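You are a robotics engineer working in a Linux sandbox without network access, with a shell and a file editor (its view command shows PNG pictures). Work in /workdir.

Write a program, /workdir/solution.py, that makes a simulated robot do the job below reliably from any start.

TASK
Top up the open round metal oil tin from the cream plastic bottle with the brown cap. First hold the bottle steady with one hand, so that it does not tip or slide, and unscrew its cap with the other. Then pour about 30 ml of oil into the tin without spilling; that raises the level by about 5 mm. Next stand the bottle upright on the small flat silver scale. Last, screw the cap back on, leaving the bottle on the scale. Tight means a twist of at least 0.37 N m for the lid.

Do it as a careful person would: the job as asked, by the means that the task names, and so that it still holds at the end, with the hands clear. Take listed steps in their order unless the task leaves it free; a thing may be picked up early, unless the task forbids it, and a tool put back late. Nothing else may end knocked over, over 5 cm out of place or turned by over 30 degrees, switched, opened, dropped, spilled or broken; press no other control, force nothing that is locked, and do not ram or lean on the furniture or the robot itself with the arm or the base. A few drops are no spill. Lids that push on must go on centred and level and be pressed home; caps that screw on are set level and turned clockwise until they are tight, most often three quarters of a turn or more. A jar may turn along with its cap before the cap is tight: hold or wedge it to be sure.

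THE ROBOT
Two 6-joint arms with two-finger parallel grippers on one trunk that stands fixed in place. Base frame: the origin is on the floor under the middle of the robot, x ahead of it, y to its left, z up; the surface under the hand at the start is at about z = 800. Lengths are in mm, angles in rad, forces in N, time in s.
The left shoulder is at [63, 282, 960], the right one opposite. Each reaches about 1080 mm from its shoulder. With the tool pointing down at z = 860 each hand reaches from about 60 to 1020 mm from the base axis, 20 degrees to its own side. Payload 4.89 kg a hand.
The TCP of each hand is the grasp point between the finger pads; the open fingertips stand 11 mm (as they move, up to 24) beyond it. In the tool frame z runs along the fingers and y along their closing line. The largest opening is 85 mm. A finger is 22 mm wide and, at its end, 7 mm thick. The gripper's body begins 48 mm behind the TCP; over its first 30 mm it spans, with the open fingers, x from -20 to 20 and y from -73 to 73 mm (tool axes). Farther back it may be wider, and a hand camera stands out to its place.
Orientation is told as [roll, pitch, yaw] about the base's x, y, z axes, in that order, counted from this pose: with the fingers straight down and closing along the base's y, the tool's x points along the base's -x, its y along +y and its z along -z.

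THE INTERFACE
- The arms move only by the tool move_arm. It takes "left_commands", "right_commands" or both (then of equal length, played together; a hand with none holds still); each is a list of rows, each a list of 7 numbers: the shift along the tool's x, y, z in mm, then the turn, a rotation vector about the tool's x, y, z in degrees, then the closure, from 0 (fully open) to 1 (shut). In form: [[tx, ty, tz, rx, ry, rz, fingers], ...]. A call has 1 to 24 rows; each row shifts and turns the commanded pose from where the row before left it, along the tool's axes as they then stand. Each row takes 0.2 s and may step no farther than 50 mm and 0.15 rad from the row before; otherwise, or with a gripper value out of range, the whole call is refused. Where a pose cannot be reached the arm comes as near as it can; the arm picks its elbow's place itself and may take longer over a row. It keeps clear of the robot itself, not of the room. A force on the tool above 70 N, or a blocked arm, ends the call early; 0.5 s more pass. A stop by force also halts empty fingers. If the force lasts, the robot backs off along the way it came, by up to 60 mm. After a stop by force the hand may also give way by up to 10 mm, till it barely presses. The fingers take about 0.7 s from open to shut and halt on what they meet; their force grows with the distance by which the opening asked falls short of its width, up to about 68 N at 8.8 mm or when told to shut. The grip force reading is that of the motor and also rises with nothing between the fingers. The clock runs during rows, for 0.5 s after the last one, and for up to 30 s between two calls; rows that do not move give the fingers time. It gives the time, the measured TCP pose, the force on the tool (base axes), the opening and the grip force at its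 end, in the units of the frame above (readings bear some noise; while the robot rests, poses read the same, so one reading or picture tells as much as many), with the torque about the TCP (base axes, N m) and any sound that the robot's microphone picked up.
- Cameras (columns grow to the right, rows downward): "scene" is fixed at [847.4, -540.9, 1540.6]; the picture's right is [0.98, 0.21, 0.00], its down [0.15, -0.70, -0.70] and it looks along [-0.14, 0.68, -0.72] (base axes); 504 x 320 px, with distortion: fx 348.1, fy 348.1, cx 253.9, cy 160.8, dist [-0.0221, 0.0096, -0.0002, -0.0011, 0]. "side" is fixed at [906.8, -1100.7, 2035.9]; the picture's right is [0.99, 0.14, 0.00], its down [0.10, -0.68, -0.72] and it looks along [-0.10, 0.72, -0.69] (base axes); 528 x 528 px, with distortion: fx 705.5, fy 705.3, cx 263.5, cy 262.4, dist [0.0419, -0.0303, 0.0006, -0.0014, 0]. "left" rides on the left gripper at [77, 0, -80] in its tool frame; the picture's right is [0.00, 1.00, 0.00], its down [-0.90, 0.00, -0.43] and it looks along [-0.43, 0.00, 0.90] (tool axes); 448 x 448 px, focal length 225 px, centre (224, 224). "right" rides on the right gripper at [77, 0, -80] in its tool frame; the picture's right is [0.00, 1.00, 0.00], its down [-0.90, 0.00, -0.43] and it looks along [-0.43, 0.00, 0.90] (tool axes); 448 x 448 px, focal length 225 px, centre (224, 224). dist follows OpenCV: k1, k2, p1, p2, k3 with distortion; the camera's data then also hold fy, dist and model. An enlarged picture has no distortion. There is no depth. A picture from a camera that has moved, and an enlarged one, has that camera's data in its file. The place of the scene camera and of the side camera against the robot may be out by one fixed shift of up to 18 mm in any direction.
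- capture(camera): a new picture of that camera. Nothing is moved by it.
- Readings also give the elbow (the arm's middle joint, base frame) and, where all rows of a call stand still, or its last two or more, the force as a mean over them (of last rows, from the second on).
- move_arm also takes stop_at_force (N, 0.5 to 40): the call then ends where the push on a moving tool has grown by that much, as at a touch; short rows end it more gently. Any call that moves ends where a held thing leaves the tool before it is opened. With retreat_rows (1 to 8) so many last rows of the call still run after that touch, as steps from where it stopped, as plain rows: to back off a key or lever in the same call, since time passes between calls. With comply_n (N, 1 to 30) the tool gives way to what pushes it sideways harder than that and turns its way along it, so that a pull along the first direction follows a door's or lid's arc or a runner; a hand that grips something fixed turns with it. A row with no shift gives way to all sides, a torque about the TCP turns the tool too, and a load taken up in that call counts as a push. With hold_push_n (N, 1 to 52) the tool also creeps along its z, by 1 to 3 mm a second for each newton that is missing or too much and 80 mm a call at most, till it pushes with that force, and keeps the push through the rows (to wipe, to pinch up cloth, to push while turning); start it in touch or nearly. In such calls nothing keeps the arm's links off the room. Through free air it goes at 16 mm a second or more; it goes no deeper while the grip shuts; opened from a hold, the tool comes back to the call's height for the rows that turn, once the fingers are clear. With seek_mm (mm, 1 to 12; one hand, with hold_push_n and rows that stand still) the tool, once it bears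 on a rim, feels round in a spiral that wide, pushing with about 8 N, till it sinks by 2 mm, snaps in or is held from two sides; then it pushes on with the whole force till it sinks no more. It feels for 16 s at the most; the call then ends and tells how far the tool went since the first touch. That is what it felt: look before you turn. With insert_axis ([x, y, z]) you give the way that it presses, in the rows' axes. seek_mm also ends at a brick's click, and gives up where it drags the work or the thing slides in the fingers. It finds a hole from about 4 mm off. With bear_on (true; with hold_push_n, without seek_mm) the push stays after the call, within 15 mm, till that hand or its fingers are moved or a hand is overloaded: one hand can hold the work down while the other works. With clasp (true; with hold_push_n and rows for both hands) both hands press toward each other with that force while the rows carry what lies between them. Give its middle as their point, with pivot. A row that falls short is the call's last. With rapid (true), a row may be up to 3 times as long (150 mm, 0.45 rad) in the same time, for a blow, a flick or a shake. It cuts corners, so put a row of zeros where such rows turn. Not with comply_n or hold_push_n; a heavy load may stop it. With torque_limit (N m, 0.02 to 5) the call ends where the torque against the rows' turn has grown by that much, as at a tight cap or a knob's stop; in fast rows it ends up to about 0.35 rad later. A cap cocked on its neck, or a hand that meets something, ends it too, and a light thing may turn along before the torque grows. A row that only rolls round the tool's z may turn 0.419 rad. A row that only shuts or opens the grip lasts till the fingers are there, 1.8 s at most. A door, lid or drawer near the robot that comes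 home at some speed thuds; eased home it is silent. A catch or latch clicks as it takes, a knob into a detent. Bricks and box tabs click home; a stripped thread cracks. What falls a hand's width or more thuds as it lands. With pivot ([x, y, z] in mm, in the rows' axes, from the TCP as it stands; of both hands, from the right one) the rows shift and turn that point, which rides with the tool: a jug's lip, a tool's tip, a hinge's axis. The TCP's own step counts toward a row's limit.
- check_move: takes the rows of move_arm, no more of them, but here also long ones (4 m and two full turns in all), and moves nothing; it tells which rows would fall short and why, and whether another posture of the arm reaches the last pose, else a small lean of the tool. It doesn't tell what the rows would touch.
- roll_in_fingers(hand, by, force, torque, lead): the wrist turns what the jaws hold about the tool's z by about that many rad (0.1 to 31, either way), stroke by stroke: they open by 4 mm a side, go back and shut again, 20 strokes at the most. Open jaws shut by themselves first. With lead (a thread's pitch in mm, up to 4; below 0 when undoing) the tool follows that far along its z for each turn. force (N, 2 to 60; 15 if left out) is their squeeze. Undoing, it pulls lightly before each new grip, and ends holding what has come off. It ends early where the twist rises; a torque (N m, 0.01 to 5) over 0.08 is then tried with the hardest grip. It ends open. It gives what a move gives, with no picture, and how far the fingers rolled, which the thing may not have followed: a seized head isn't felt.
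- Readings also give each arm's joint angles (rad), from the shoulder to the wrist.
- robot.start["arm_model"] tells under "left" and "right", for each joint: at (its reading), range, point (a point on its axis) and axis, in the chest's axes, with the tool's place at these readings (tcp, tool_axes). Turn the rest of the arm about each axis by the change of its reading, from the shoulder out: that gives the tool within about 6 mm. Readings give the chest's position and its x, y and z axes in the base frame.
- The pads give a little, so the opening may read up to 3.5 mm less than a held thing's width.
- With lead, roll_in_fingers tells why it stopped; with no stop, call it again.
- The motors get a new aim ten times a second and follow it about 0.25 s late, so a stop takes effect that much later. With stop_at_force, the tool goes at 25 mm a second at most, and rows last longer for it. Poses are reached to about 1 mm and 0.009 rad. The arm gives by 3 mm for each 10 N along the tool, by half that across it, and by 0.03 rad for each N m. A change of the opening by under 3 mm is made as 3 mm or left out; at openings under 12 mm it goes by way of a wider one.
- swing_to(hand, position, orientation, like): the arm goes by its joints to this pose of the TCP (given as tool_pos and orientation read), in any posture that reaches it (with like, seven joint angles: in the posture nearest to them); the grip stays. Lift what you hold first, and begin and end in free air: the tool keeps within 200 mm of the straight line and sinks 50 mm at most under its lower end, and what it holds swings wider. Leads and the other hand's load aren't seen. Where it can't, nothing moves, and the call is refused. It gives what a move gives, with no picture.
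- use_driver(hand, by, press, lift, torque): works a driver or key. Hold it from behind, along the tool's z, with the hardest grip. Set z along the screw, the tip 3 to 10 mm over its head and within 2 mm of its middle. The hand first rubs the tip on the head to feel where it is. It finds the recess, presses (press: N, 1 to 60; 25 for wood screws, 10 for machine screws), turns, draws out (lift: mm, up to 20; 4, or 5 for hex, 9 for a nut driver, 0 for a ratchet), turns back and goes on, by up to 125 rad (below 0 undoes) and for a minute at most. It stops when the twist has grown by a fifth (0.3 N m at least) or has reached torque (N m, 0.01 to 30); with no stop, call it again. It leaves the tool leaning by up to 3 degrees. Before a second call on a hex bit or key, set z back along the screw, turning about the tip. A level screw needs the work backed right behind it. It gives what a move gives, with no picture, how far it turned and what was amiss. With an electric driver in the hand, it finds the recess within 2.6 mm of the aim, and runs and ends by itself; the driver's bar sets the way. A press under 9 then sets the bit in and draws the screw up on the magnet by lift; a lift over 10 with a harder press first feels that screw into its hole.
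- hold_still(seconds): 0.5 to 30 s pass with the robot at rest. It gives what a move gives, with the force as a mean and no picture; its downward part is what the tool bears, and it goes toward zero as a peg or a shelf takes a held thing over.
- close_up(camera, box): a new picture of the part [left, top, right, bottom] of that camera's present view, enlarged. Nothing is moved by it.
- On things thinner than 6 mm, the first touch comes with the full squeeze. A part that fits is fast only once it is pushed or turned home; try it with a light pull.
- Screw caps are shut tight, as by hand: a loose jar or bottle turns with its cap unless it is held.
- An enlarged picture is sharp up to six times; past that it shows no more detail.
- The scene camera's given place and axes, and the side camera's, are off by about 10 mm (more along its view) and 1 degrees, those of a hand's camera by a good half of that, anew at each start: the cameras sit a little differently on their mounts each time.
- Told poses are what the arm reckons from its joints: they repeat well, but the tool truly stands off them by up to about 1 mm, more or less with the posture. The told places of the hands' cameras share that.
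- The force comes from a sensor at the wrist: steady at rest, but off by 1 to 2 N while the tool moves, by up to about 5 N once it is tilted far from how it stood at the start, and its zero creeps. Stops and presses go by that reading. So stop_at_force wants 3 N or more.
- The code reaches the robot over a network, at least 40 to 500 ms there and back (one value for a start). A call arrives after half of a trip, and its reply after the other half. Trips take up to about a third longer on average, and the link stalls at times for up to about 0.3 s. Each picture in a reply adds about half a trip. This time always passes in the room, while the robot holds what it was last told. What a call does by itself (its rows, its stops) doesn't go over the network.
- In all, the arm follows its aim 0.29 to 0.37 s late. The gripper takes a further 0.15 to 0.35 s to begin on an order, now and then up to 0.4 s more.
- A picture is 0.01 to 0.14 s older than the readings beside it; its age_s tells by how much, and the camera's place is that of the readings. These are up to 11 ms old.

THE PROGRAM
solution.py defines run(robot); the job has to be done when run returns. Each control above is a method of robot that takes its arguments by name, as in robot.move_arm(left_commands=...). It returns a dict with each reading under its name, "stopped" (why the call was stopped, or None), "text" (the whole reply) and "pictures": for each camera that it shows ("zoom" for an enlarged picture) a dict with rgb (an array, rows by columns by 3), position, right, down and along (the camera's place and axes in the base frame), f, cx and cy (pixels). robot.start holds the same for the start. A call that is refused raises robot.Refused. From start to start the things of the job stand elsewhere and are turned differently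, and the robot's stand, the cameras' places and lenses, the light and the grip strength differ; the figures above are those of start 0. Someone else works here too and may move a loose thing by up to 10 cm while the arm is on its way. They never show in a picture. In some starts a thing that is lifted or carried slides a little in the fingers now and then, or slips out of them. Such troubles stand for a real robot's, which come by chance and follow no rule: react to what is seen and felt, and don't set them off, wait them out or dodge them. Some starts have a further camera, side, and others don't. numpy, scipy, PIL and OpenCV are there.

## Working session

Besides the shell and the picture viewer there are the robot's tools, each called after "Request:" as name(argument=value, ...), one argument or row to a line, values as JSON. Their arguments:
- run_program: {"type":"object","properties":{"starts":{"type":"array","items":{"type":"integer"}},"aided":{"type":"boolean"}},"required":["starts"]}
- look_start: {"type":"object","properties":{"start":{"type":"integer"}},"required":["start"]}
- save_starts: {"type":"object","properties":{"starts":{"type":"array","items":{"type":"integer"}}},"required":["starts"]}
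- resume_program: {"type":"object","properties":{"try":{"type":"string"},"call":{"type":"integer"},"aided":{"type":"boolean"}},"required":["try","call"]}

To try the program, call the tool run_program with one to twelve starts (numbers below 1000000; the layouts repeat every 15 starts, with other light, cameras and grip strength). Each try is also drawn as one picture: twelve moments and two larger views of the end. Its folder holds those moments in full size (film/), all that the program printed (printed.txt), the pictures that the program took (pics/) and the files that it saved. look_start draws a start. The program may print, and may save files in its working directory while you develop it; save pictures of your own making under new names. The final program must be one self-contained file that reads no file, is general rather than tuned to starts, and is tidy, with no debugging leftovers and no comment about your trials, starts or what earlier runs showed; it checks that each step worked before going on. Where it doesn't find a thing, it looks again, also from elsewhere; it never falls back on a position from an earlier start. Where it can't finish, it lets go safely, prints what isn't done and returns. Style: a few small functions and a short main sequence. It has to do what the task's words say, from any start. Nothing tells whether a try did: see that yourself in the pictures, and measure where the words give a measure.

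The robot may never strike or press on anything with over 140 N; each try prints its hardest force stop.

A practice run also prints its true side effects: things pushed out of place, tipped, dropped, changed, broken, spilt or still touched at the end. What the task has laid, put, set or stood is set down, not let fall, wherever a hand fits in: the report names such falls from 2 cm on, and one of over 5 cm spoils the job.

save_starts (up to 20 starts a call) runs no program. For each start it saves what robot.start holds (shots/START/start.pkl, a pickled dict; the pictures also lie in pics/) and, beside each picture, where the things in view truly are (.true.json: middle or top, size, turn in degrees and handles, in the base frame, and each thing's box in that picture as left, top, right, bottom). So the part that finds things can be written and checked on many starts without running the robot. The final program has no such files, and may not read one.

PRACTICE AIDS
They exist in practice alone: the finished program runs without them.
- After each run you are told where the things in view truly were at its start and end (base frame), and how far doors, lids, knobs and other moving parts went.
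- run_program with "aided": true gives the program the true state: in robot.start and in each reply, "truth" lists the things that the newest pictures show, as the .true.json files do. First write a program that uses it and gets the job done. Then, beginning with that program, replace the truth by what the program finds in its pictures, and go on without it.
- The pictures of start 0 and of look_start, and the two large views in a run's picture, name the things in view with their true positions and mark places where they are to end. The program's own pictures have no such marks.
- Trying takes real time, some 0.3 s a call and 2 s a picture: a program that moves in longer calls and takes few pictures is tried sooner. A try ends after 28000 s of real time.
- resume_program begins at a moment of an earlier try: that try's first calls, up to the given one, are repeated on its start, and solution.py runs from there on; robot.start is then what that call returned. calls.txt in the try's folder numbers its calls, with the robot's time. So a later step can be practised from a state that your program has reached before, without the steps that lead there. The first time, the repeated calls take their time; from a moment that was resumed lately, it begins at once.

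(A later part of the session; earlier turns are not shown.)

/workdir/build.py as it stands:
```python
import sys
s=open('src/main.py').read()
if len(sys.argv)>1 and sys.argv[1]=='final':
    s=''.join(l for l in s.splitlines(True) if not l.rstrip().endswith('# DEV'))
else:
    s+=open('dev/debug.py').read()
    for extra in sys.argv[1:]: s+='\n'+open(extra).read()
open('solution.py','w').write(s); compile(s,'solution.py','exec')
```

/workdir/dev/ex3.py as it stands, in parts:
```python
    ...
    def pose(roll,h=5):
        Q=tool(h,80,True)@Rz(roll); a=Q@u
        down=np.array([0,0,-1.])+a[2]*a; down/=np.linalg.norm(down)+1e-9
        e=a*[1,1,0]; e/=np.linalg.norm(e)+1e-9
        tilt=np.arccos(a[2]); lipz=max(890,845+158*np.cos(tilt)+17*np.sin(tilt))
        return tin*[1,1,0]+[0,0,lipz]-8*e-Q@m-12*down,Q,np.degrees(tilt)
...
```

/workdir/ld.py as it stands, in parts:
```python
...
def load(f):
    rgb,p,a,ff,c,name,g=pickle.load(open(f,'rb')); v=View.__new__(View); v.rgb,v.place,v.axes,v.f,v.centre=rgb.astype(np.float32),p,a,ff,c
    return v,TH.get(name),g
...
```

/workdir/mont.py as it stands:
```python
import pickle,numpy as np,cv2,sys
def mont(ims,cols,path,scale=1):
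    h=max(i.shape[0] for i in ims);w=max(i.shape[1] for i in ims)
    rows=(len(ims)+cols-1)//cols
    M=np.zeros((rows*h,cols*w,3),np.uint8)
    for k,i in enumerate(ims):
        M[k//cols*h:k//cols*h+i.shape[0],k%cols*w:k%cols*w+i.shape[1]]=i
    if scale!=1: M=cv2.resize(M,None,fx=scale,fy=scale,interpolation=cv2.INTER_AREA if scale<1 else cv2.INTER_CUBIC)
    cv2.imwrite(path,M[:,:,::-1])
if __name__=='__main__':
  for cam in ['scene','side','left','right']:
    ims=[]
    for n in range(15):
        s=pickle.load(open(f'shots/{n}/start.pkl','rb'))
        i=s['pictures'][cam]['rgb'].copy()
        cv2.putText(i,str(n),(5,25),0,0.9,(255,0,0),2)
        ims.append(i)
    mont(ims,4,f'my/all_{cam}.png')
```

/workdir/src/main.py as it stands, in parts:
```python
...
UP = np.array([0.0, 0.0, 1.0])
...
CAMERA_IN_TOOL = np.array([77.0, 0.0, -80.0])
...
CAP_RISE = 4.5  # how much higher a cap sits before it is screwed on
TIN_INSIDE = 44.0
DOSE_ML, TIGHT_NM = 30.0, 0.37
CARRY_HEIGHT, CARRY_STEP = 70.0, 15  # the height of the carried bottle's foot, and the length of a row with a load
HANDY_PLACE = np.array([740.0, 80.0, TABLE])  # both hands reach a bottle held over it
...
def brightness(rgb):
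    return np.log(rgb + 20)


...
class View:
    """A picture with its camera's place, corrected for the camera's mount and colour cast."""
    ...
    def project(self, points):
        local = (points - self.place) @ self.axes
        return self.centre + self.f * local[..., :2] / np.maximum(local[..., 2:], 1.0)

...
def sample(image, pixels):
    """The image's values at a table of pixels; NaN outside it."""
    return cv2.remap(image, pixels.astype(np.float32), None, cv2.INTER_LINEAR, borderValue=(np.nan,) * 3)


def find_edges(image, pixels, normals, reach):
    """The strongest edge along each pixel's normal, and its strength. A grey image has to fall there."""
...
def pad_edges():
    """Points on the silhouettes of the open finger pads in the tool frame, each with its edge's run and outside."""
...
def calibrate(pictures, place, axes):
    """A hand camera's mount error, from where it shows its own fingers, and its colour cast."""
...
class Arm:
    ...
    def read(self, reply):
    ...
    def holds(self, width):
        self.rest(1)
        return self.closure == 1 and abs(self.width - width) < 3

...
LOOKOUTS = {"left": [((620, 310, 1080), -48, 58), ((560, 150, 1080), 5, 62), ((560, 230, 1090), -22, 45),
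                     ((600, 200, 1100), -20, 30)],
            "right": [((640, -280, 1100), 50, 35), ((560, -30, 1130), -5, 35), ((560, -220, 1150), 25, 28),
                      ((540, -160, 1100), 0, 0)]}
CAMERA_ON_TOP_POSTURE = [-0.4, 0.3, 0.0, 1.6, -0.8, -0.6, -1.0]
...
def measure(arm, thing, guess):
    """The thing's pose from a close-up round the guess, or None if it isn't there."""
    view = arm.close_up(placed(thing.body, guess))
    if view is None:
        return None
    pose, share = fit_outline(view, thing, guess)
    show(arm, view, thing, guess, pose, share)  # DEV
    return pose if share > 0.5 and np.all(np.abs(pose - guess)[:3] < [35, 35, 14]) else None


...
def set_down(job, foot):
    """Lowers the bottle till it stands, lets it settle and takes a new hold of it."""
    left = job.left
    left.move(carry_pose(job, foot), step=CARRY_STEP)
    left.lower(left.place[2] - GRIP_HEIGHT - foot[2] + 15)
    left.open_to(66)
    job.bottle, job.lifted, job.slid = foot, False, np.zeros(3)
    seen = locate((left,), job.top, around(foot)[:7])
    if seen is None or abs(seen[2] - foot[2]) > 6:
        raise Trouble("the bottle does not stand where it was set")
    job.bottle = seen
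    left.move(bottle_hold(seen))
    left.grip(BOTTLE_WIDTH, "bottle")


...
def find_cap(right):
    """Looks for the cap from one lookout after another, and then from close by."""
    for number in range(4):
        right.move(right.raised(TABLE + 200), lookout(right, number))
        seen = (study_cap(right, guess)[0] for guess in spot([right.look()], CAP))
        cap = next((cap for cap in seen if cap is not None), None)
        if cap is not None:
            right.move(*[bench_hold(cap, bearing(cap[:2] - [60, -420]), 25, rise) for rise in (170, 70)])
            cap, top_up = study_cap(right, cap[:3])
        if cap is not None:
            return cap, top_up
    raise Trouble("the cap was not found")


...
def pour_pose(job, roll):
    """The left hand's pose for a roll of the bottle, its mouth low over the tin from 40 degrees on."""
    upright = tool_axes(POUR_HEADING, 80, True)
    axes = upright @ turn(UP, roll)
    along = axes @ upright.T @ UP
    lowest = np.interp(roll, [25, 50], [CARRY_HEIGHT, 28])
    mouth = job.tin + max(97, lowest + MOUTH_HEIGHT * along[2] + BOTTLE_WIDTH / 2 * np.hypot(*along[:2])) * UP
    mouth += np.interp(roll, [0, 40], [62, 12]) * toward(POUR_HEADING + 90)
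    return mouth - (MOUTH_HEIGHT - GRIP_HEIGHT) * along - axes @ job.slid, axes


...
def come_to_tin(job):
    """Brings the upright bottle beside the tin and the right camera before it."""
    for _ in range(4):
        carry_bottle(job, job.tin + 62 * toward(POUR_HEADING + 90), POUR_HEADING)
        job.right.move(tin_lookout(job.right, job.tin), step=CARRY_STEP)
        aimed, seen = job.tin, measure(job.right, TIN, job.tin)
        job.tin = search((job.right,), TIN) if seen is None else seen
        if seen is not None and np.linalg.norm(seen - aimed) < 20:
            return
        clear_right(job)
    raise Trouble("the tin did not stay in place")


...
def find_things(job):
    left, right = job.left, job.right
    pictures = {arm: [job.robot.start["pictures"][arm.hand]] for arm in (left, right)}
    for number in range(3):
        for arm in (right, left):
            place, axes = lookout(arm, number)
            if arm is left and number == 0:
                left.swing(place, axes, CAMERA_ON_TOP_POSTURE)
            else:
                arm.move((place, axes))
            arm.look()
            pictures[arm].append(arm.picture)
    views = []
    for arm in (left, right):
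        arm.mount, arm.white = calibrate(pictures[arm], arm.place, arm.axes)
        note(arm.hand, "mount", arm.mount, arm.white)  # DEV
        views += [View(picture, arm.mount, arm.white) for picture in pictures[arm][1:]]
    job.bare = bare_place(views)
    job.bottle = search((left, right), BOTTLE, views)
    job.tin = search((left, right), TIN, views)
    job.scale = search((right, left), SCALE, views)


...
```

```bash
cd /workdir; cat ld.py; ls runs/026_start35/pics | head -30 | tr '\n' ' '; cat runs/026_start35/pics/000_left.json 2>/dev/null | head -40; for d in runs/019* runs/02[126]*; do echo $d $(grep -h mount $d/log.txt | sed 's/.*mount//; s/\] \[.*/]/'); done
```

```text
import glob,pickle,time,sys
exec(open('src/main.py').read()); np.set_printoptions(precision=2,suppress=True,linewidth=200)
from mont import mont
def note(*a): pass
TH={t.name:t for t in globals().values() if isinstance(t,Thing)}
def load(f):
    rgb,p,a,ff,c,name,g=pickle.load(open(f,'rb')); v=View.__new__(View); v.rgb,v.place,v.axes,v.f,v.centre=rgb.astype(np.float32),p,a,ff,c
    return v,TH.get(name),g
def draw(v,th,p,k=2,gamma=0.6):
    im=cv2.resize((255*(np.clip(v.rgb,0,255)/255)**gamma).astype(np.uint8),None,fx=k,fy=k,interpolation=cv2.INTER_CUBIC); b,_=outline(v.project(placed(th.body,p)))
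    for u in v.project(b@placed(th.body,p)): cv2.circle(im,tuple(int(x) for x in np.clip((u+.5)*k,-999,2999)),1,(0,255,0),-1)
    return im

import json,re
def pic(f,mount=np.zeros(6),white=1.0):
    j=json.load(open(f[:-3]+'json')); j={k:np.array(v) if isinstance(v,list) else v for k,v in j.items()}; j['rgb']=cv2.imread(f)[:,:,::-1]; return View(j,mount,white)
def calib(d):
    out={}
    for l in open(d+'/log.txt'):
        if ' mount [' in l: a,b=re.findall(r'\[(.*?)\]',l); out[l.split()[1]]=(np.array(a.split(),float),np.array(b.split(),float))
    return out
def show(*a): pass
000_left.json 000_left.png 000_right.json 000_right.png 000_scene.json 000_scene.png 000_side.json 000_side.png 002_right.json 002_right.png 005_left.json 005_left.png 007_right.json 007_right.png 010_left.json 010_left.png 012_right.json 012_right.png 015_left.json 015_left.png 016_zoom.json 016_zoom.png 017_zoom.json 017_zoom.png 018_zoom.json 018_zoom.png 022_left.json 022_left.png 023_zoom.json 023_zoom.png {"position": [430.0, 238.0, 1247.0], "right": [0.0007, 1.0, -0.0004], "down": [0.903, -0.0005, 0.4298], "along": [0.4298, -0.0007, -0.903], "f": 224.9, "cx": 224.0, "cy": 224.0, "age_s": 0.019}runs/019_start101 [-0.91 0.1 -1.56 0.04 -0.43 0.86] [ 1.76 4.25 7.23 0.11 -0.04 0.33]
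runs/019_start123454 [ 2.29 3.69 3.48 0.1 0.12 -0.4 ] [ 2.43 -2.08 -2.74 0.03 0.4 0.53] asked; th
runs/019_start2027 [-3.38 5.23 -0.82 0.04 0.25 0.15] [ 5.47 -3.13 14.85 0.1 0.01 -0.68] asked; th
runs/019_start246815 [ 2.62 -2.18 11.07 0.07 -0.04 0.02] [ 0.15 -2.91 2.47 0.07 0.03 0.7 ] asked; th
runs/019_start30313 [ 0.15 -2.35 -7.62 -0. 0.62 -0.39] [ 0.08 -0.03 -2.46 0.06 -0.02 0.12] asked; th
runs/019_start404044 [-1.2 3.28 6.05 0.07 0.02 0.03] [ 5.51 -5.93 20.62 0.05 0.07 -0.01] asked; th
runs/019_start55559 [-3.82 5.04 3.67 0.06 -0.12 -0.32] [ 5.91 8.88 -3.73 0.1 0.04 0.02] asked; th
runs/019_start606063 [-4.45 0.89 8.52 0.01 0.51 -0. ] [ -8.33 3.28 -11.83 0.05 0.05 0.56] asked; th
runs/019_start7007 [-4.36 2.96 -4.02 0.23 -0.04 0.52] [-5.24 -0.77 -1.81 0.05 -0.06 -0.03] asked; th
runs/019_start880081 [-1.42 1.86 -0.04 0.12 0.18 0.9 ] [-4.28 -3.05 9.66 0.03 0.03 -0.29] asked; th
runs/019_start919192 [ 3.62 -3.76 3.26 0.07 0.04 0.3 ] [-1.32 1.84 12.79 0.07 0.32 0.56] asked; th
runs/019_start999990 [ 7.08 -0.89 -0.14 -0.01 0.39 -0.33] [-6.9 2.22 6.33 0.06 0.54 -0.23] asked; t
runs/021_start101 [-1.08 0.05 -1.52 0.05 -0.27 0.92] [ 1.96 4.41 6.87 0.09 -0.02 0.35] asked; th
runs/021_start123454 [ 2.55 3.71 2.74 0.1 0.11 -0.45] [ 2.37 -1.61 -2.84 0.03 0.4 0.48] asked; th
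runs/021_start246815 [ 3.03 -1.6 10.87 0.06 -0.05 0.01] [-0.08 -3.08 2.63 0.06 0.04 0.78] asked; th
runs/021_start41 [ 0.1 0. -8.96 0.01 -0.14 0.19] [ 2.54 1.77 -4.83 0.04 -0.02 -0.3 ] asked; th
runs/021_start42 [-2.67 3.48 1.05 0.03 -0.29 0.8 ] [-9.88 -0.88 15.29 0.13 -0.35 -0.01] asked; th
runs/021_start43 [ 2.21 4.5 -0.36 0.07 0.02 -0.54] [ 0.59 1.69 -2.54 0.19 0.04 0.03] asked; th
runs/021_start44 [-7.05 2.18 -4.71 0.15 -0.07 0.53] [ 0.6 -2.75 -15.15 0.06 -0.04 -0.34] asked; th
runs/021_start45 [-3.04 3.87 -8.81 0.2 0.03 0.54] [-0.67 4.18 -2.13 0.05 0.01 0.66] asked; th
runs/021_start46 [-1.92 -0.83 -3.1 0.02 -0.02 -0.14] [ 7.41 3.05 12. 0.29 0.13 -0.12] asked; th
runs/021_start47 [-4.32 0.59 1.28 0.21 -0.04 0.92] [-2.37 -3.5 -9.41 0.04 0.01 0.11]
runs/021_start48 [-3.09 -4.9 -4.83 0.04 0.09 -0.21] [-2.84 -4.55 3.51 0.09 0.25 0.21] asked; th
runs/021_start49 [-1.42 8.03 3.96 0.72 -0.05 0.44] [ 3.44 7.92 1.2 0.14 -0.09 -0.26]
runs/022_start42 [-2.51 3.35 1.09 0.02 -0.33 0.78] [-9.71 -0.66 15.16 0.14 -0.37 -0.04] asked; th
runs/022_start45 [-3.03 4.07 -8.67 0.2 0.04 0.61] [-0.95 3.88 -2.27 0.05 0.02 0.66] asked; t
runs/022_start48 [-2.46 -5.13 -4.54 0.04 0.13 -0.08] [-2.53 -4.64 3.61 0.1 0.27 0.22] asked; th
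runs/022_start49 [-1.43 8.29 3.46 0.73 -0.05 0.45] [ 3.27 7.69 1.5 0.14 -0.08 -0.22] asked; th
runs/026_start20 [-7.05 -2.93 -0.52 0.07 0.11 -0.88] [ 2.46 7.28 0.85 0.19 0.04 -0.39] asked; t
runs/026_start24 [ 5.47 -8.32 -11.18 0.04 0.01 0.08] [-0.8 0.02 11.33 0.1 0.17 0.37] asked; th
runs/026_start25 [ -1.5 6.58 -11. 0.2 0.02 0.16] [-2.46 1.18 1.69 0.08 0.04 -0.2 ] asked; t
runs/026_start26 [-1.35 2.24 -0.29 0. -0.14 0.38] [ 9.8 2.38 -7.89 0.05 0.06 -0. ] asked; th
runs/026_start27 [-3.29 4.53 9.16 0.07 0.1 -0.18] [-2.48 -3.13 1.93 0.07 0.01 0.12] asked; th
runs/026_start28 [ 0.9 1.68 -3.79 0.08 -0.02 -0.24] [ 0.44 7.09 1.41 0.09 -0.02 -0.49] asked; th
runs/026_start29 [-1.91 -1.3 10.35 0.1 -0.57 0.85] [ 1.92 -0.51 -14.72 0.06 -0.07 -0.39] asked; th
runs/026_start35 [ -3.94 5.94 -11.77 -0. -0.02 -0.01] [ 2.3 7.93 -4.02 0.09 0.03 -0.26] asked; t
runs/026_start51 [-2.96 -7.56 -0.26 0.02 0.13 0.22] [ 1.69 1.12 -5.52 0.07 0.04 -0.05] asked; th
runs/026_start52 [-1.31 1.75 11.34 0.11 -0.28 0.39] [-4.17 6.07 0.78 0.19 0.07 0.05] asked; th
runs/026_start53 [ 3.88 1.9 -7.51 0.04 0.28 -0.61] [-0.55 1.27 -2.38 0.02 0.04 -0.5 ] asked; t
runs/026_start54 [-1.32 0.25 -3.5 0.13 0.06 -0.23] [ 4.43 3.1 -7.87 0.07 -0.01 -0.2 ] asked; th
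```

```bash
cd /workdir; cat > t27.py <<'EOF'
exec(open('ld.py').read())
def rawpic(f):
    j=json.load(open(f[:-3]+'json')); j={k:np.array(v) if isinstance(v,list) else v for k,v in j.items()}; j['rgb']=cv2.imread(f)[:,:,::-1]; return j
def tool_of(p):
    cam=np.c_[p['right'],p['down'],p['along']]
    s,c=0.43,0.903
    intool=np.array([[0,1,0],[-c,0,-s],[-s,0,c]]).T
    intool/=np.linalg.norm(intool,axis=0)
    ax=cam@intool.T; u,_,vt=np.linalg.svd(ax); ax=u@vt
    return p['position']-ax@CAMERA_IN_TOOL,ax
def pics(d,hand):
    return [rawpic(f) for f in sorted(glob.glob(f'{d}/pics/*_{hand}.png'))[:4]]
if __name__=='__main__':
    d=sys.argv[1]; hand=sys.argv[2]
    P=pics(d,hand); place,axes=tool_of(P[-1]); m,w=calibrate(P,place,axes); print(m,w)
    b=np.max([p['rgb'] for p in P],axis=0)
    pts=pad_edges()[0]@axes.T+place
    ims=[]
    for im in (b,P[-1]['rgb']):
        k=3; im=cv2.resize((255*(im/255)**0.6).astype(np.uint8),None,fx=k,fy=k,interpolation=cv2.INTER_CUBIC)
        for u in View(P[-1],m).project(pts): cv2.circle(im,tuple(int(x) for x in (u+.5)*k),2,(0,255,0),-1)
        ims.append(im[750:1250,100:1244])
    cv2.imwrite('my/a.png',np.vstack(ims)[:,:,::-1])
EOF
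python t27.py runs/026_start35 left
```

```text
[ -3.61   6.31 -11.37  -0.    -0.04  -0.03] [1.06 1.   0.93]
```

View /workdir/my/a.png

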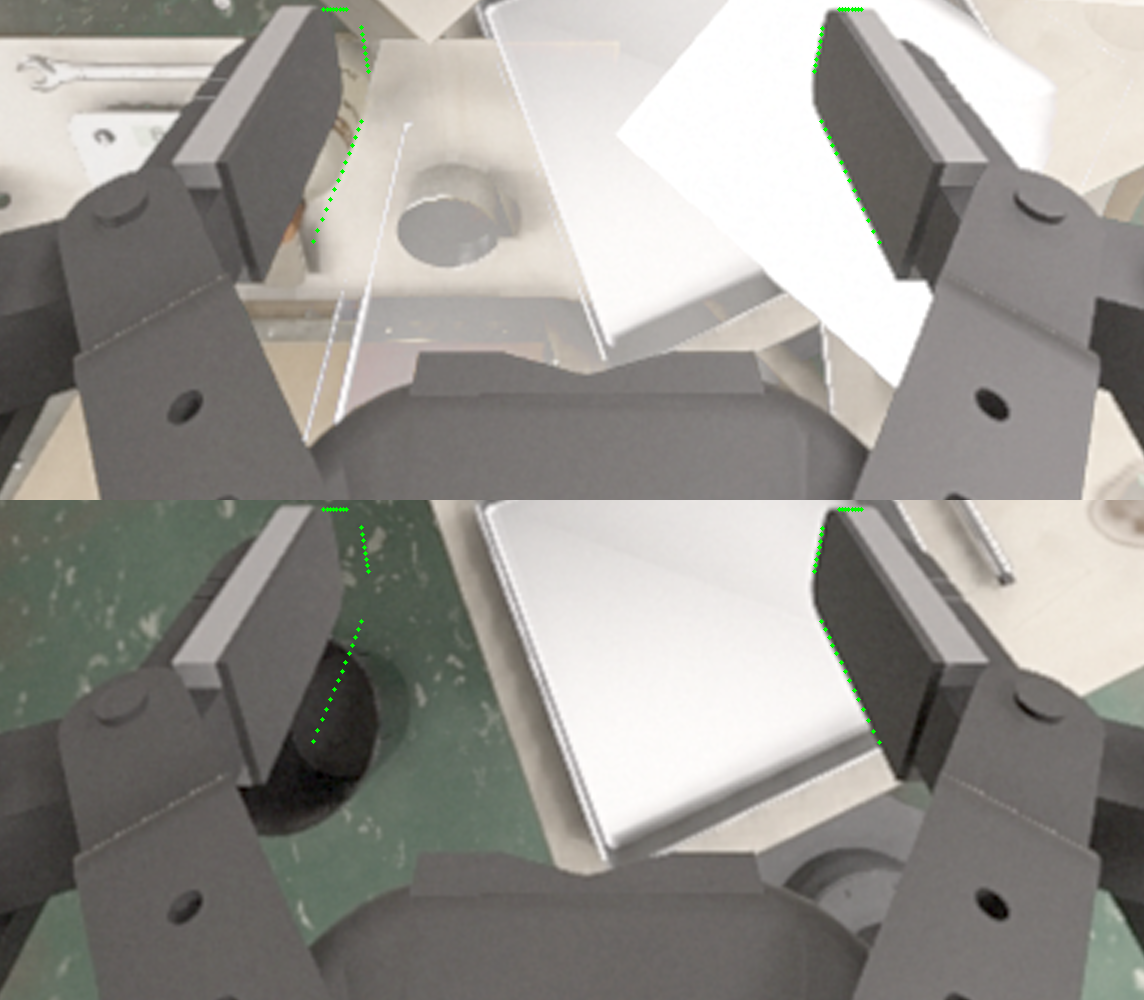

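```bash
cd /workdir; cat > t28.py <<'EOF'
exec(open('t27.py').read().split("if __name__")[0])
pictures=pics('runs/026_start35','left'); place,axes=tool_of(pictures[-1])
brightest = np.max([picture["rgb"] for picture in pictures], axis=0).astype(np.float32)
dark = -brightness(brightest.mean(2))
points, runs, outsides = pad_edges() @ axes.T
points += place
told = View(pictures[-1], np.zeros(6))
normals = (told.project(points + 0.01 * runs) - told.project(points))[:, ::-1] * [1, -1]
outward = np.sign(((told.project(points + outsides) - told.project(points)) * normals).sum(1))
normals *= (outward / np.hypot(*normals.T))[:, None]
shifts = np.mgrid[-20:21:1.5, -20:21:1.5, -20:21:1.5].reshape(3, -1).T
pixels = told.project(points - (shifts @ told.axes.T)[:, None])
contrast = np.clip(sample(dark, pixels - 2.5 * normals) - sample(dark, pixels + 2.5 * normals), -1, 0.5)
s=contrast.mean(1); o=np.argsort(-s)[:8]
for k in o: print(shifts[k],s[k].round(3),contrast[k].reshape(2,-1).mean(1))
l=contrast[:,:30].mean(1); o=np.argsort(-l)[:3]
for k in o: print('L',shifts[k],s[k].round(3),contrast[k].reshape(2,-1).mean(1))
l=contrast[:,30:].mean(1); o=np.argsort(-l)[:3]
for k in o: print('R',shifts[k],s[k].round(3),contrast[k].reshape(2,-1).mean(1))
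mount = np.r_[shifts[np.nanargmax(contrast.mean(1))], 0, 0, 0]
for reach in (5, 3, 2):
    edges, st = find_edges(dark, View(pictures[-1], mount).project(points), normals, reach)
    print(((View(pictures[-1], mount).project(points) - edges) * normals).sum(1).round(1))
    mount = least_squares(lambda m: np.r_[((View(pictures[-1], m).project(points) - edges) * normals).sum(1), m[3:] * [3, 3, 1]], mount, loss="soft_l1", f_scale=0.3).x
    print(mount)
EOF
python t28.py
```

```text
[ -3.5   5.5 -12.5] 0.377 [0.49 0.26]
[ -3.5   5.5 -14. ] 0.375 [0.5  0.25]
[ -3.5   7.  -12.5] 0.365 [0.49 0.24]
[ -3.5   7.  -11. ] 0.364 [0.49 0.24]
[ -3.5   5.5 -11. ] 0.361 [0.49 0.24]
[ -3.5   7.  -14. ] 0.357 [0.49 0.22]
[-0.5  5.5 -2. ] 0.354 [0.43 0.28]
[-3.5  7.  -9.5] 0.352 [0.49 0.21]
L [ -5.    4.  -18.5] 0.273 [0.5  0.05]
L [ -3.5   5.5 -14. ] 0.375 [0.5  0.25]
L [ -5.    5.5 -18.5] 0.265 [0.5  0.03]
R [  2.5   2.5 -14. ] 0.214 [0.02 0.41]
R [ 1.   4.  -9.5] 0.226 [0.04 0.41]
R [-0.5  5.5 -5. ] 0.332 [0.26 0.4 ]
[-0.9 -1.  -1.  -1.  -1.1 -1.4 -1.4 -1.4  1.1  0.8  0.9  1.   0.7  1.   0.7  0.8  1.4  1.2  1.2  1.2  1.4  1.4  1.5  1.5  1.2  1.4  1.4  1.4  1.7  1.8  4.5  3.6  2.4  1.4  0.2 -0.8 -1.9 -3.1  2.4
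  1.  -0.1 -1.8 -3.7 -2.6 -2.  -0.8  1.2  3.6  1.1  0.8  0.4  0.7  0.8  0.8  1.9  3.8  1.7  0.2  0.8 -1.1]
[ -3.46   6.16 -11.18  -0.01  -0.04   0.11]
[ 0.1  0.   0.1 -0.1 -0.3 -0.3 -0.3 -0.2 -0.   0.2 -0.1  0.2 -0.1  0.   0.1 -0.2  0.1 -0.1 -0.  -0.1  0.   0.   0.1  0.  -0.2 -0.  -0.1 -0.1  0.1  0.1  3.   2.8  2.5  1.4  0.3 -0.5 -1.9 -2.6  2.7
  0.9 -0.4 -1.2 -2.4 -2.8 -2.5 -1.6  0.6  0.1  0.5  0.2 -0.3  0.1  0.1  0.1  1.2  2.6  0.9 -0.7 -0.  -1.8]
[ -3.58   6.26 -11.37  -0.01  -0.04   0.01]
[ 0.1  0.1  0.2  0.  -0.2 -0.2 -0.2 -0.2  0.   0.3 -0.1  0.2 -0.1  0.   0.1 -0.2  0.2 -0.2 -0.  -0.1 -0.   0.1  0.1  0.1 -0.2  0.  -0.1 -0.1  0.1  0.2  0.   0.   1.9  1.7  0.8  0.1 -1.2 -1.7  1.9
  1.4 -0.1 -0.6 -1.8 -1.9 -1.9 -1.5  0.8  0.2  0.7  0.1 -0.2  0.   0.2  0.1  1.   1.8  1.2 -0.5  0.2 -1.4]
[ -3.61   6.31 -11.37  -0.    -0.04  -0.03]
```

```bash
cd /workdir; cat > t29.py <<'EOF'
exec(open('t27.py').read().split("if __name__")[0])
def cal(pictures, place, axes, mode):
    stack=np.array([picture["rgb"] for picture in pictures],np.float32)
    brightest = stack.max(0)
    dmax = -brightness(brightest.mean(2)); darks=-brightness(stack.mean(3)); dmean=-brightness(stack.mean((0,3)))
    points, runs, outsides = pad_edges() @ axes.T
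    points += place
    told = View(pictures[-1], np.zeros(6))
    normals = (told.project(points + 0.01 * runs) - told.project(points))[:, ::-1] * [1, -1]
    outward = np.sign(((told.project(points + outsides) - told.project(points)) * normals).sum(1))
    normals *= (outward / np.hypot(*normals.T))[:, None]
    shifts = np.mgrid[-24:25:1.6, -24:25:1.6, -24:25:1.6].reshape(3, -1).T if mode!='max' else np.mgrid[-20:21:1.5, -20:21:1.5, -20:21:1.5].reshape(3, -1).T
    pixels = told.project(points - (shifts @ told.axes.T)[:, None])
    con=lambda d,k=2.5:sample(d, pixels - k * normals) - sample(d, pixels + k * normals)
    if mode=='max': score=np.clip(con(dmax),-1,.5).mean(1); dark=dmax
    if mode=='mean': score=np.clip(con(dmean),-1,.5).mean(1); dark=dmean
    if mode=='mean3': score=np.clip(con(dmean),-1,.3).mean(1); dark=dmean
    if mode=='each': score=np.mean([np.clip(con(d),0,.4).mean(1) for d in darks],0); dark=dmean
    if mode=='log': dark=darks.mean(0); score=np.clip(con(dark),-1,.4).mean(1)
    k=np.nanargmax(score); far=np.linalg.norm((shifts-shifts[k])*[1,1,.5],axis=1)>4.5
    margin=score[k]-np.nanmax(score[far])
    mount = np.r_[shifts[k], 0, 0, 0]
    for reach in (5, 3, 2):
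        edges, _ = find_edges(dark, View(pictures[-1], mount).project(points), normals, reach)
        f=lambda m: np.r_[((View(pictures[-1], m).project(points) - edges) * normals).sum(1), m[3:] * [3, 3, 1]]
        mount = least_squares(f, mount, loss="soft_l1", f_scale=0.3).x
    return mount, np.mean(np.abs(f(mount)[:60])<0.5), margin/score[k]
from multiprocessing import Pool
MODES=['max','mean','mean3','each','log']
def one(a):
    d,h=a; P=pics(d,h); place,axes=tool_of(P[-1]); return [cal(P,place,axes,m) for m in MODES]
jobs={}
for d in sorted(glob.glob('runs/0*')):
    try: L=open(d+'/log.txt').read()
    except Exception: continue
    if 'left mount' in L and len(glob.glob(d+'/pics/*_left.png'))>=4 and int(d[5:8])>=10: jobs[d.split('start')[1]]=d
jobs=[(d,h) for d in jobs.values() for h in('left','right')]
cv2.setNumThreads(1)
with Pool(4) as p: R=p.map(one,jobs)
for i,m in enumerate(MODES):
    q=np.array([r[i][1] for r in R]); g=np.array([r[i][2] for r in R]); print(m,len(q),'inl',np.sort(q)[:8],q.mean().round(3),'margin',np.sort(g)[:8],g.mean().round(3))
for j,r in zip(jobs,R):
    M=np.array([x[0][:3] for x in r])
    if np.ptp(M,axis=0).max()>1.5: print(j,[ (x[0][:3].round(1).tolist(),round(x[1],2)) for x in r])
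EOF
nproc; time OMP_NUM_THREADS=1 python t29.py
```

```text
2
max 96 inl [0.55 0.58 0.68 0.68 0.68 0.68 0.7  0.73] 0.889 margin [0.05 0.06 0.07 0.11 0.11 0.12 0.18 0.19] 0.361
mean 96 inl [0.45 0.48 0.5  0.5  0.52 0.53 0.53 0.53] 0.78 margin [0.   0.01 0.01 0.02 0.02 0.03 0.04 0.04] 0.244
mean3 96 inl [0.48 0.5  0.5  0.52 0.53 0.53 0.55 0.57] 0.79 margin [0.01 0.01 0.01 0.02 0.04 0.05 0.06 0.06] 0.231
each 96 inl [0.45 0.53 0.53 0.55 0.57 0.57 0.58 0.6 ] 0.795 margin [0.   0.01 0.01 0.01 0.01 0.02 0.02 0.02] 0.176
log 96 inl [0.4  0.43 0.45 0.48 0.5  0.5  0.5  0.5 ] 0.72 margin [0.   0.01 0.01 0.01 0.01 0.01 0.02 0.02] 0.202
('runs/011_start5', 'left') [([0.6, 2.0, 3.4], np.float64(0.97)), ([-8.1, -5.4, -21.0], np.float64(0.62)), ([-8.1, -5.4, -21.0], np.float64(0.62)), ([-8.1, -5.4, -21.0], np.float64(0.62)), ([-8.3, -5.3, -20.9], np.float64(0.6))]
('runs/013_start15', 'left') [([-0.5, -0.4, -5.2], np.float64(0.78)), ([-4.8, -5.6, -19.8], np.float64(0.55)), ([-4.8, -5.6, -19.8], np.float64(0.55)), ([-2.5, 23.2, 17.8], np.float64(0.72)), ([-5.5, -5.6, -20.4], np.float64(0.52))]
('runs/014_start30', 'left') [([-0.3, 0.2, 12.8], np.float64(0.83)), ([-4.8, -4.0, 1.7], np.float64(0.63)), ([-4.8, -4.0, 1.7], np.float64(0.63)), ([-1.4, 0.3, 12.9], np.float64(0.72)), ([-5.0, -4.0, 1.9], np.float64(0.6))]
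('runs/017_start31', 'left') [([-6.1, -1.3, 8.9], np.float64(0.77)), ([-7.1, -2.9, 4.1], np.float64(0.73)), ([-7.1, -2.9, 4.1], np.float64(0.73)), ([-6.8, -3.1, 4.8], np.float64(0.68)), ([-7.1, -2.9, 4.3], np.float64(0.65))]
('runs/017_start32', 'left') [([-0.7, -5.3, 12.7], np.float64(0.95)), ([-0.7, -5.2, 12.7], np.float64(0.78)), ([-0.7, -5.2, 12.7], np.float64(0.78)), ([-0.7, -5.2, 12.7], np.float64(0.78)), ([-5.0, -9.1, 1.7], np.float64(0.4))]
('runs/017_start34', 'left') [([-0.4, -0.4, -1.3], np.float64(0.83)), ([-8.5, -3.0, -22.2], np.float64(0.53)), ([1.4, -0.6, -0.3], np.float64(0.72)), ([0.3, -0.3, -1.0], np.float64(0.92)), ([-8.5, -3.1, -22.6], np.float64(0.57))]
('runs/017_start36', 'left') [([4.8, 2.4, 3.7], np.float64(0.87)), ([5.4, 3.3, 3.8], np.float64(0.77)), ([5.4, 3.3, 3.8], np.float64(0.75)), ([5.4, 3.3, 3.8], np.float64(0.77)), ([-2.1, -1.5, -16.1], np.float64(0.53))]
('runs/017_start37', 'left') [([6.6, 0.7, -0.1], np.float64(0.9)), ([7.4, 0.7, 0.9], np.float64(0.8)), ([7.4, 0.7, 0.9], np.float64(0.8)), ([7.4, 0.7, 0.9], np.float64(0.8)), ([1.9, -3.4, -18.3], np.float64(0.45))]
('runs/017_start39', 'left') [([1.5, 5.4, -12.7], np.float64(0.9)), ([3.1, 5.4, -12.3], np.float64(0.78)), ([3.1, 5.4, -12.3], np.float64(0.78)), ([1.9, -8.2, 21.4], np.float64(0.68)), ([3.2, 5.4, -12.0], np.float64(0.68))]
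('runs/017_start40', 'left') [([-3.5, 1.5, 8.2], np.float64(0.77)), ([-9.3, -5.0, -5.0], np.float64(0.53)), ([-9.3, -5.0, -5.0], np.float64(0.53)), ([-12.7, -5.4, -12.2], np.float64(0.6)), ([-9.6, -4.2, -5.5], np.float64(0.5))]
('runs/018_start482915', 'left') [([-6.1, -0.4, -8.1], np.float64(0.85)), ([-9.1, -2.9, -16.4], np.float64(0.67)), ([-9.1, -2.9, -16.3], np.float64(0.67)), ([-5.4, -2.3, -8.7], np.float64(0.63)), ([-9.2, -3.0, -16.4], np.float64(0.65))]
('runs/021_start101', 'left') [([-2.2, 0.1, -0.6], np.float64(0.68)), ([-1.9, 0.0, -0.3], np.float64(0.7)), ([-1.9, 0.0, -0.3], np.float64(0.7)), ([-1.8, 0.0, -0.3], np.float64(0.72)), ([-7.6, -2.6, -12.1], np.float64(0.52))]
('runs/021_start123454', 'left') [([2.8, 3.2, 3.9], np.float64(0.85)), ([3.7, 3.8, 4.1], np.float64(0.75)), ([3.7, 3.8, 4.1], np.float64(0.75)), ([3.7, 3.9, 4.1], np.float64(0.77)), ([-2.8, -2.1, -19.7], np.float64(0.52))]
('runs/019_start2027', 'left') [([-4.2, 5.7, -0.1], np.float64(0.88)), ([-6.1, 3.4, -7.8], np.float64(0.67)), ([-6.2, 3.4, -8.0], np.float64(0.62)), ([-6.1, 3.4, -7.8], np.float64(0.67)), ([-6.3, 3.4, -7.8], np.float64(0.57))]
('runs/021_start246815', 'left') [([3.0, -1.6, 11.7], np.float64(0.73)), ([-4.6, -8.0, -7.3], np.float64(0.5)), ([-4.6, -8.0, -7.3], np.float64(0.5)), ([3.0, -1.7, 11.9], np.float64(0.65)), ([-4.6, -7.9, -7.0], np.float64(0.53))]
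('runs/019_start30313', 'left') [([-0.9, -1.6, -7.1], np.float64(0.78)), ([-2.0, -3.5, -14.3], np.float64(0.63)), ([1.7, -2.0, -5.9], np.float64(0.72)), ([1.7, -2.0, -5.9], np.float64(0.72)), ([-1.6, -4.1, -14.3], np.float64(0.67))]
('runs/019_start404044', 'left') [([-0.6, 3.6, 6.3], np.float64(0.93)), ([0.1, 3.7, 6.7], np.float64(0.77)), ([0.1, 3.7, 6.7], np.float64(0.77)), ([0.1, 3.7, 6.7], np.float64(0.77)), ([-11.0, -4.1, -21.8], np.float64(0.6))]
('runs/019_start55559', 'left') [([-4.0, 4.5, 4.4], np.float64(0.82)), ([-4.7, 3.7, 2.5], np.float64(0.7)), ([-4.7, 3.7, 2.5], np.float64(0.7)), ([-2.3, 4.6, 4.5], np.float64(0.8)), ([-7.6, 2.5, -4.4], np.float64(0.53))]
('runs/019_start606063', 'left') [([-3.8, 0.8, 9.8], np.float64(0.85)), ([-15.5, -7.8, -25.6], np.float64(0.48)), ([-15.3, -8.0, -25.4], np.float64(0.48)), ([-2.4, 0.8, 10.0], np.float64(0.68)), ([-15.3, -7.9, -25.1], np.float64(0.5))]
('runs/019_start7007', 'left') [([-5.3, 3.6, -3.0], np.float64(0.68)), ([-5.7, 3.8, -3.0], np.float64(0.77)), ([-5.7, 3.8, -3.0], np.float64(0.77)), ([-5.8, 3.8, -3.0], np.float64(0.78)), ([-14.0, -0.7, -23.5], np.float64(0.6))]
('runs/019_start880081', 'left') [([-0.9, 2.2, 0.8], np.float64(0.87)), ([-4.9, 0.5, -10.5], np.float64(0.68)), ([-4.9, 0.5, -10.5], np.float64(0.68)), ([-4.9, 0.5, -10.5], np.float64(0.68)), ([-4.9, 0.3, -10.7], np.float64(0.63))]
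('runs/019_start919192', 'left') [([3.4, -2.5, 3.5], np.float64(0.97)), ([3.8, -2.5, 3.8], np.float64(0.8)), ([3.8, -2.5, 3.8], np.float64(0.8)), ([3.8, -2.5, 3.8], np.float64(0.8)), ([-1.1, -6.5, -9.7], np.float64(0.5))]
('runs/019_start999990', 'left') [([6.1, -1.3, 0.7], np.float64(0.88)), ([1.1, -10.9, -22.9], np.float64(0.52)), ([1.1, -10.9, -22.9], np.float64(0.52)), ([6.7, 22.7, 22.2], np.float64(0.68)), ([1.0, -10.9, -23.2], np.float64(0.55))]
('runs/021_start41', 'left') [([0.3, -0.4, -8.4], np.float64(0.9)), ([-0.6, -3.8, -19.9], np.float64(0.53)), ([0.9, -0.3, -8.2], np.float64(0.85)), ([0.9, -0.3, -8.2], np.float64(0.85)), ([-1.3, -3.9, -19.9], np.float64(0.53))]
('runs/021_start43', 'left') [([1.3, 4.5, 0.4], np.float64(0.73)), ([2.3, 4.4, 1.3], np.float64(0.7)), ([2.3, 4.4, 1.3], np.float64(0.72)), ([2.3, 4.4, 1.3], np.float64(0.7)), ([-3.3, 1.9, -15.0], np.float64(0.53))]
('runs/021_start44', 'left') [([-6.1, 2.9, -4.2], np.float64(0.7)), ([-7.8, 1.9, -8.2], np.float64(0.62)), ([-7.8, 1.9, -8.2], np.float64(0.62)), ([-5.9, 1.1, -5.0], np.float64(0.63)), ([-7.5, 1.9, -8.2], np.float64(0.6))]
('runs/022_start45', 'left') [([-3.8, 4.3, -8.2], np.float64(0.8)), ([-6.0, 3.3, -11.6], np.float64(0.62)), ([-6.0, 3.3, -11.6], np.float64(0.62)), ([-6.2, 3.3, -11.4], np.float64(0.63)), ([-6.4, 3.0, -12.2], np.float64(0.57))]
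('runs/021_start46', 'left') [([-3.0, -0.9, -1.9], np.float64(0.88)), ([-2.2, -1.0, -1.9], np.float64(0.78)), ([-2.2, -1.0, -1.9], np.float64(0.78)), ([-9.6, -7.9, -26.2], np.float64(0.57)), ([-9.9, -7.0, -24.5], np.float64(0.5))]
('runs/021_start47', 'left') [([-4.2, 0.6, 2.4], np.float64(0.8)), ([-4.1, 0.6, 2.7], np.float64(0.62)), ([-7.0, 0.9, 2.6], np.float64(0.78)), ([-8.4, -2.7, -9.2], np.float64(0.62)), ([-10.3, -5.3, -13.5], np.float64(0.52))]
('runs/022_start48', 'left') [([-2.4, -5.2, -3.7], np.float64(0.95)), ([-1.4, -5.0, -3.2], np.float64(0.73)), ([-1.4, -5.0, -3.2], np.float64(0.73)), ([-1.4, -5.0, -3.2], np.float64(0.73)), ([-3.5, -6.9, -8.6], np.float64(0.75))]
('runs/022_start49', 'left') [([-3.7, 8.7, 1.5], np.float64(0.68)), ([-2.9, 9.0, 0.7], np.float64(0.72)), ([-2.9, 9.1, 0.7], np.float64(0.72)), ([-5.5, 4.3, -4.4], np.float64(0.55)), ([-2.4, 9.3, 0.9], np.float64(0.77))]
('runs/026_start20', 'left') [([-6.3, -3.4, 0.8], np.float64(0.58)), ([-5.7, -3.7, 1.5], np.float64(0.53)), ([-5.7, -3.7, 1.5], np.float64(0.53)), ([-5.7, -3.7, 1.5], np.float64(0.53)), ([-8.0, -8.6, -5.8], np.float64(0.57))]
('runs/026_start24', 'left') [([4.9, -8.5, -9.9], np.float64(0.97)), ([5.4, -8.5, -9.2], np.float64(0.78)), ([5.4, -8.5, -9.2], np.float64(0.78)), ([5.4, -8.5, -9.2], np.float64(0.78)), ([-0.4, -15.3, -17.7], np.float64(0.43))]
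('runs/026_start25', 'left') [([-2.6, 6.4, -10.2], np.float64(0.75)), ([-2.1, 6.2, -9.6], np.float64(0.7)), ([-3.4, 6.5, -10.2], np.float64(0.73)), ([-2.6, 6.3, -10.0], np.float64(0.68)), ([-4.6, 4.9, -15.4], np.float64(0.48))]
('runs/026_start26', 'left') [([-1.0, 2.5, 0.7], np.float64(0.9)), ([-3.4, -0.9, -12.3], np.float64(0.45)), ([-0.6, 2.4, 0.9], np.float64(0.72)), ([-3.4, -0.9, -12.3], np.float64(0.45)), ([-6.0, -1.6, -12.8], np.float64(0.58))]
('runs/026_start28', 'left') [([0.5, 2.9, -3.5], np.float64(0.92)), ([1.1, 2.8, -3.0], np.float64(0.83)), ([1.1, 2.8, -3.0], np.float64(0.83)), ([1.1, 2.8, -3.0], np.float64(0.83)), ([-4.7, 1.1, -17.2], np.float64(0.62))]
('runs/026_start51', 'left') [([-3.3, -8.0, 0.6], np.float64(0.8)), ([-3.9, -9.9, -2.3], np.float64(0.68)), ([-3.9, -9.9, -2.3], np.float64(0.68)), ([-2.8, -9.0, -0.5], np.float64(0.65)), ([-3.9, -9.9, -2.5], np.float64(0.68))]
('runs/026_start52', 'left') [([-0.9, 2.2, 12.0], np.float64(0.77)), ([-12.3, -4.4, -13.5], np.float64(0.67)), ([-12.0, -4.7, -13.1], np.float64(0.62)), ([-1.5, 2.4, 12.2], np.float64(0.8)), ([-11.8, -4.8, -13.3], np.float64(0.57))]
('runs/026_start54', 'left') [([-1.6, -0.3, -2.7], np.float64(0.82)), ([-0.8, -0.1, -2.4], np.float64(0.63)), ([-0.8, -0.1, -2.4], np.float64(0.63)), ([-0.8, -0.1, -2.4], np.float64(0.63)), ([-6.7, -4.5, -18.0], np.float64(0.57))]
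real	1m4.570s
user	1m57.126s
sys	0m9.373s
```

```bash
cd /workdir; cat > t30.py <<'EOF'
exec(open('t27.py').read().split("if __name__")[0])
def cal(pictures, place, axes, mode):
    stack=np.array([picture["rgb"] for picture in pictures],np.float32)
    brightest = stack.max(0)
    dark = -brightness(brightest.mean(2))
    points, runs, outsides = pad_edges() @ axes.T
    points += place
    told = View(pictures[-1], np.zeros(6))
    normals = (told.project(points + 0.01 * runs) - told.project(points))[:, ::-1] * [1, -1]
    outward = np.sign(((told.project(points + outsides) - told.project(points)) * normals).sum(1))
    normals *= (outward / np.hypot(*normals.T))[:, None]
    shifts = np.mgrid[-24:25:1.6, -24:25:1.6, -24:25:1.6].reshape(3, -1).T
    pixels = told.project(points - (shifts @ told.axes.T)[:, None])
    con=lambda d,k=2.5:sample(d, pixels - k * normals) - sample(d, pixels + k * normals)
    score=np.nan_to_num(np.clip(con(dark,mode[0]),-1,mode[1]).mean(1))
    out=[]
    for _ in range(mode[2]):
        k=np.argmax(score); score[np.linalg.norm((shifts-shifts[k])*[1,1,.5],axis=1)<3.5]=-1
        mount = np.r_[shifts[k], 0, 0, 0]
        for reach in (5, 3, 2):
            edges, st = find_edges(dark, View(pictures[-1], mount).project(points), normals, reach)
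            f=lambda m: np.r_[((View(pictures[-1], m).project(points) - edges) * normals).sum(1), m[3:] * [3, 3, 1]]
            r = least_squares(f, mount, loss="soft_l1", f_scale=0.3); mount=r.x
        px=View(pictures[-1], mount).project(points)[None]
        q=np.clip(sample(dark,px-1.2*normals)-sample(dark,px+1.2*normals),-1,0.3).mean()
        out.append((mount, np.mean(np.abs(f(mount)[:60])<0.5), q))
    return out
if __name__=='__main__':
  for d in ('runs/026_start35','runs/026_start20','runs/021_start101','runs/022_start49'):
    P=pics(d,'left'); place,axes=tool_of(P[-1]); print(d)
    for o in cal(P,place,axes,(2.5,.5,6)): print('  ',o[0],round(o[1],2),round(o[2],3))
EOF
python t30.py; python t27.py runs/026_start20 left
```

```text
runs/026_start35
   [-0.79  7.37 -3.37  0.11  0.    0.4 ] 0.58 0.249
   [ -3.64   6.34 -11.37  -0.    -0.03  -0.05] 0.7 0.221
   [-5.48  8.35 -4.32  0.02  1.53 -1.26] 0.63 0.237
   [ -3.55   6.25 -11.34  -0.    -0.04   0.03] 0.67 0.221
   [ -1.81  11.31 -12.02  -0.64   0.09  -0.6 ] 0.63 0.174
   [ -8.82   3.61 -28.22  -0.12  -0.08  -0.13] 0.55 0.193
runs/026_start20
   [-7.87 -2.67  0.15  0.07  0.1  -0.88] 0.83 0.266
   [-13.01  -7.78 -14.58  -0.21   0.01  -0.31] 0.68 0.204
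   [-6.84 -2.56 -0.29 -0.01 -0.16 -0.42] 0.98 0.238
   [-10.05  -5.88  -7.94  -0.05  -0.05  -0.06] 0.83 0.182
   [-6.18  0.42 16.17  0.01  2.41 -0.87] 0.33 0.145
   [-6.46 -6.65 -1.39  0.01  0.07  1.75] 0.68 0.178
runs/021_start101
   [-2.21  0.06 -0.65  0.06 -0.24  0.94] 0.7 0.255
   [-5.09 -2.74 -7.76 -0.07 -0.06  1.17] 0.5 0.175
   [-5.12 -0.99  2.11  0.07  0.04 -1.07] 0.77 0.209
   [-0.74 -2.77 -9.38 -0.    0.1   0.21] 0.65 0.139
   [ 0.05  1.08  5.86  0.01 -0.01  1.57] 0.52 0.141
   [-5.47 -4.08  0.89  0.    0.46  0.63] 0.48 0.135
runs/022_start49
   [-7.58  8.65  2.79  0.03  1.39 -2.03] 0.8 0.265
   [-2.33  7.95  4.42  0.66 -0.05  0.43] 0.68 0.238
   [ -8.7    2.48 -23.69  -0.02  -1.5    0.25] 0.45 0.174
   [-6.66  6.   -5.1  -0.05 -0.01 -0.6 ] 0.77 0.165
   [-10.41  -1.47  -8.94  -0.04   0.03   0.31] 0.53 0.147
   [ 7.02 20.63 17.17  0.03  0.04  0.02] 0.55 0.134
[-6.31 -3.38  0.82  0.13 -0.09  0.13] [1.03 1.01 0.96]
```

View /workdir/my/a.png

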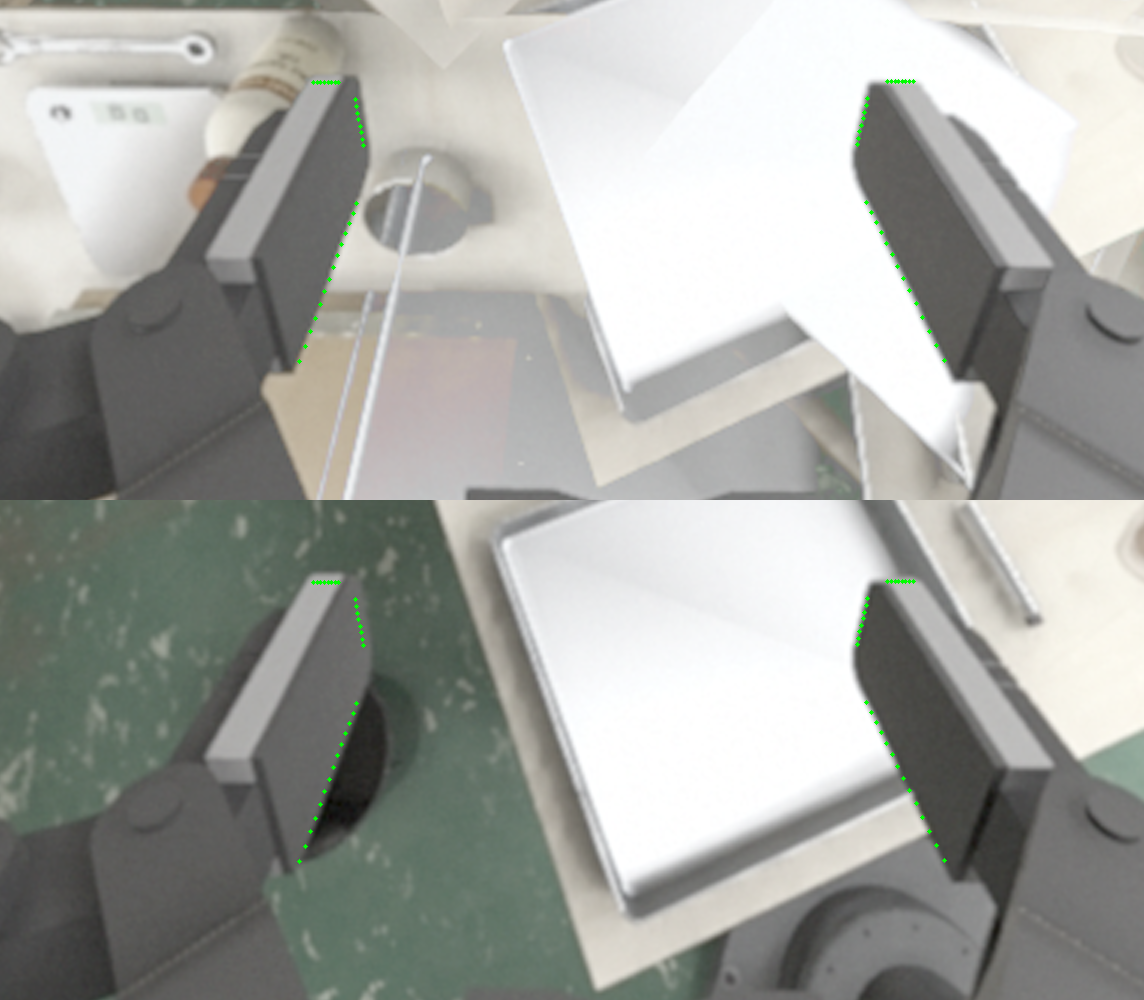

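```bash
cd /workdir; python - <<'EOF'
s=open('src/main.py').read()
def rep(a,b,n=1):
    global s
    assert s.count(a)==n,(a,s.count(a)); s=s.replace(a,b)
rep("((600, 200, 1100), -20, 30)],","((680, 70, 1090), -10, 55)],")
rep("((540, -160, 1100), 0, 0)]}","((540, -220, 1100), 0, 0)]}")
rep("""    for number in range(3):
        for arm in (right, left):""","""    for number in range(4):
        for arm in (right, left):""")
rep("return self.closure == 1 and abs(self.width - width) < 3","return self.closure == 1 and -3 < self.width - width < 6")
rep("""    return pose if share > 0.5 and np.all(np.abs(pose - guess)[:3] < [35, 35, 14]) else None""",
"""    return pose if share > 0.5 and np.all(np.abs(pose[:3] - guess[:3] - 5 * UP) < [35, 35, 19]) else None""")
rep("abs(seen[2] - foot[2]) > 6","abs(seen[2] - foot[2]) > 12")
rep("np.interp(roll, [0, 40], [62, 12])","np.interp(roll, [0, 40], [BESIDE_TIN, 12])")
rep("job.tin + 62 * toward","job.tin + BESIDE_TIN * toward")
rep("TIN_INSIDE = 44.0\n","TIN_INSIDE = 44.0\nBESIDE_TIN = 80.0  # from the tin's middle to that of the upright bottle\n")
open('src/main.py','w').write(s)
EOF
cat > dev/x_cal.py <<'EOF'
def unscrew_cap(job): pass
def pour_oil(job): pass
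def stand_on_scale(job): pass
def screw_cap_on(job): pass
def let_go(job): pass
EOF
python build.py dev/x_cal.py
```

```text
(no output)
```

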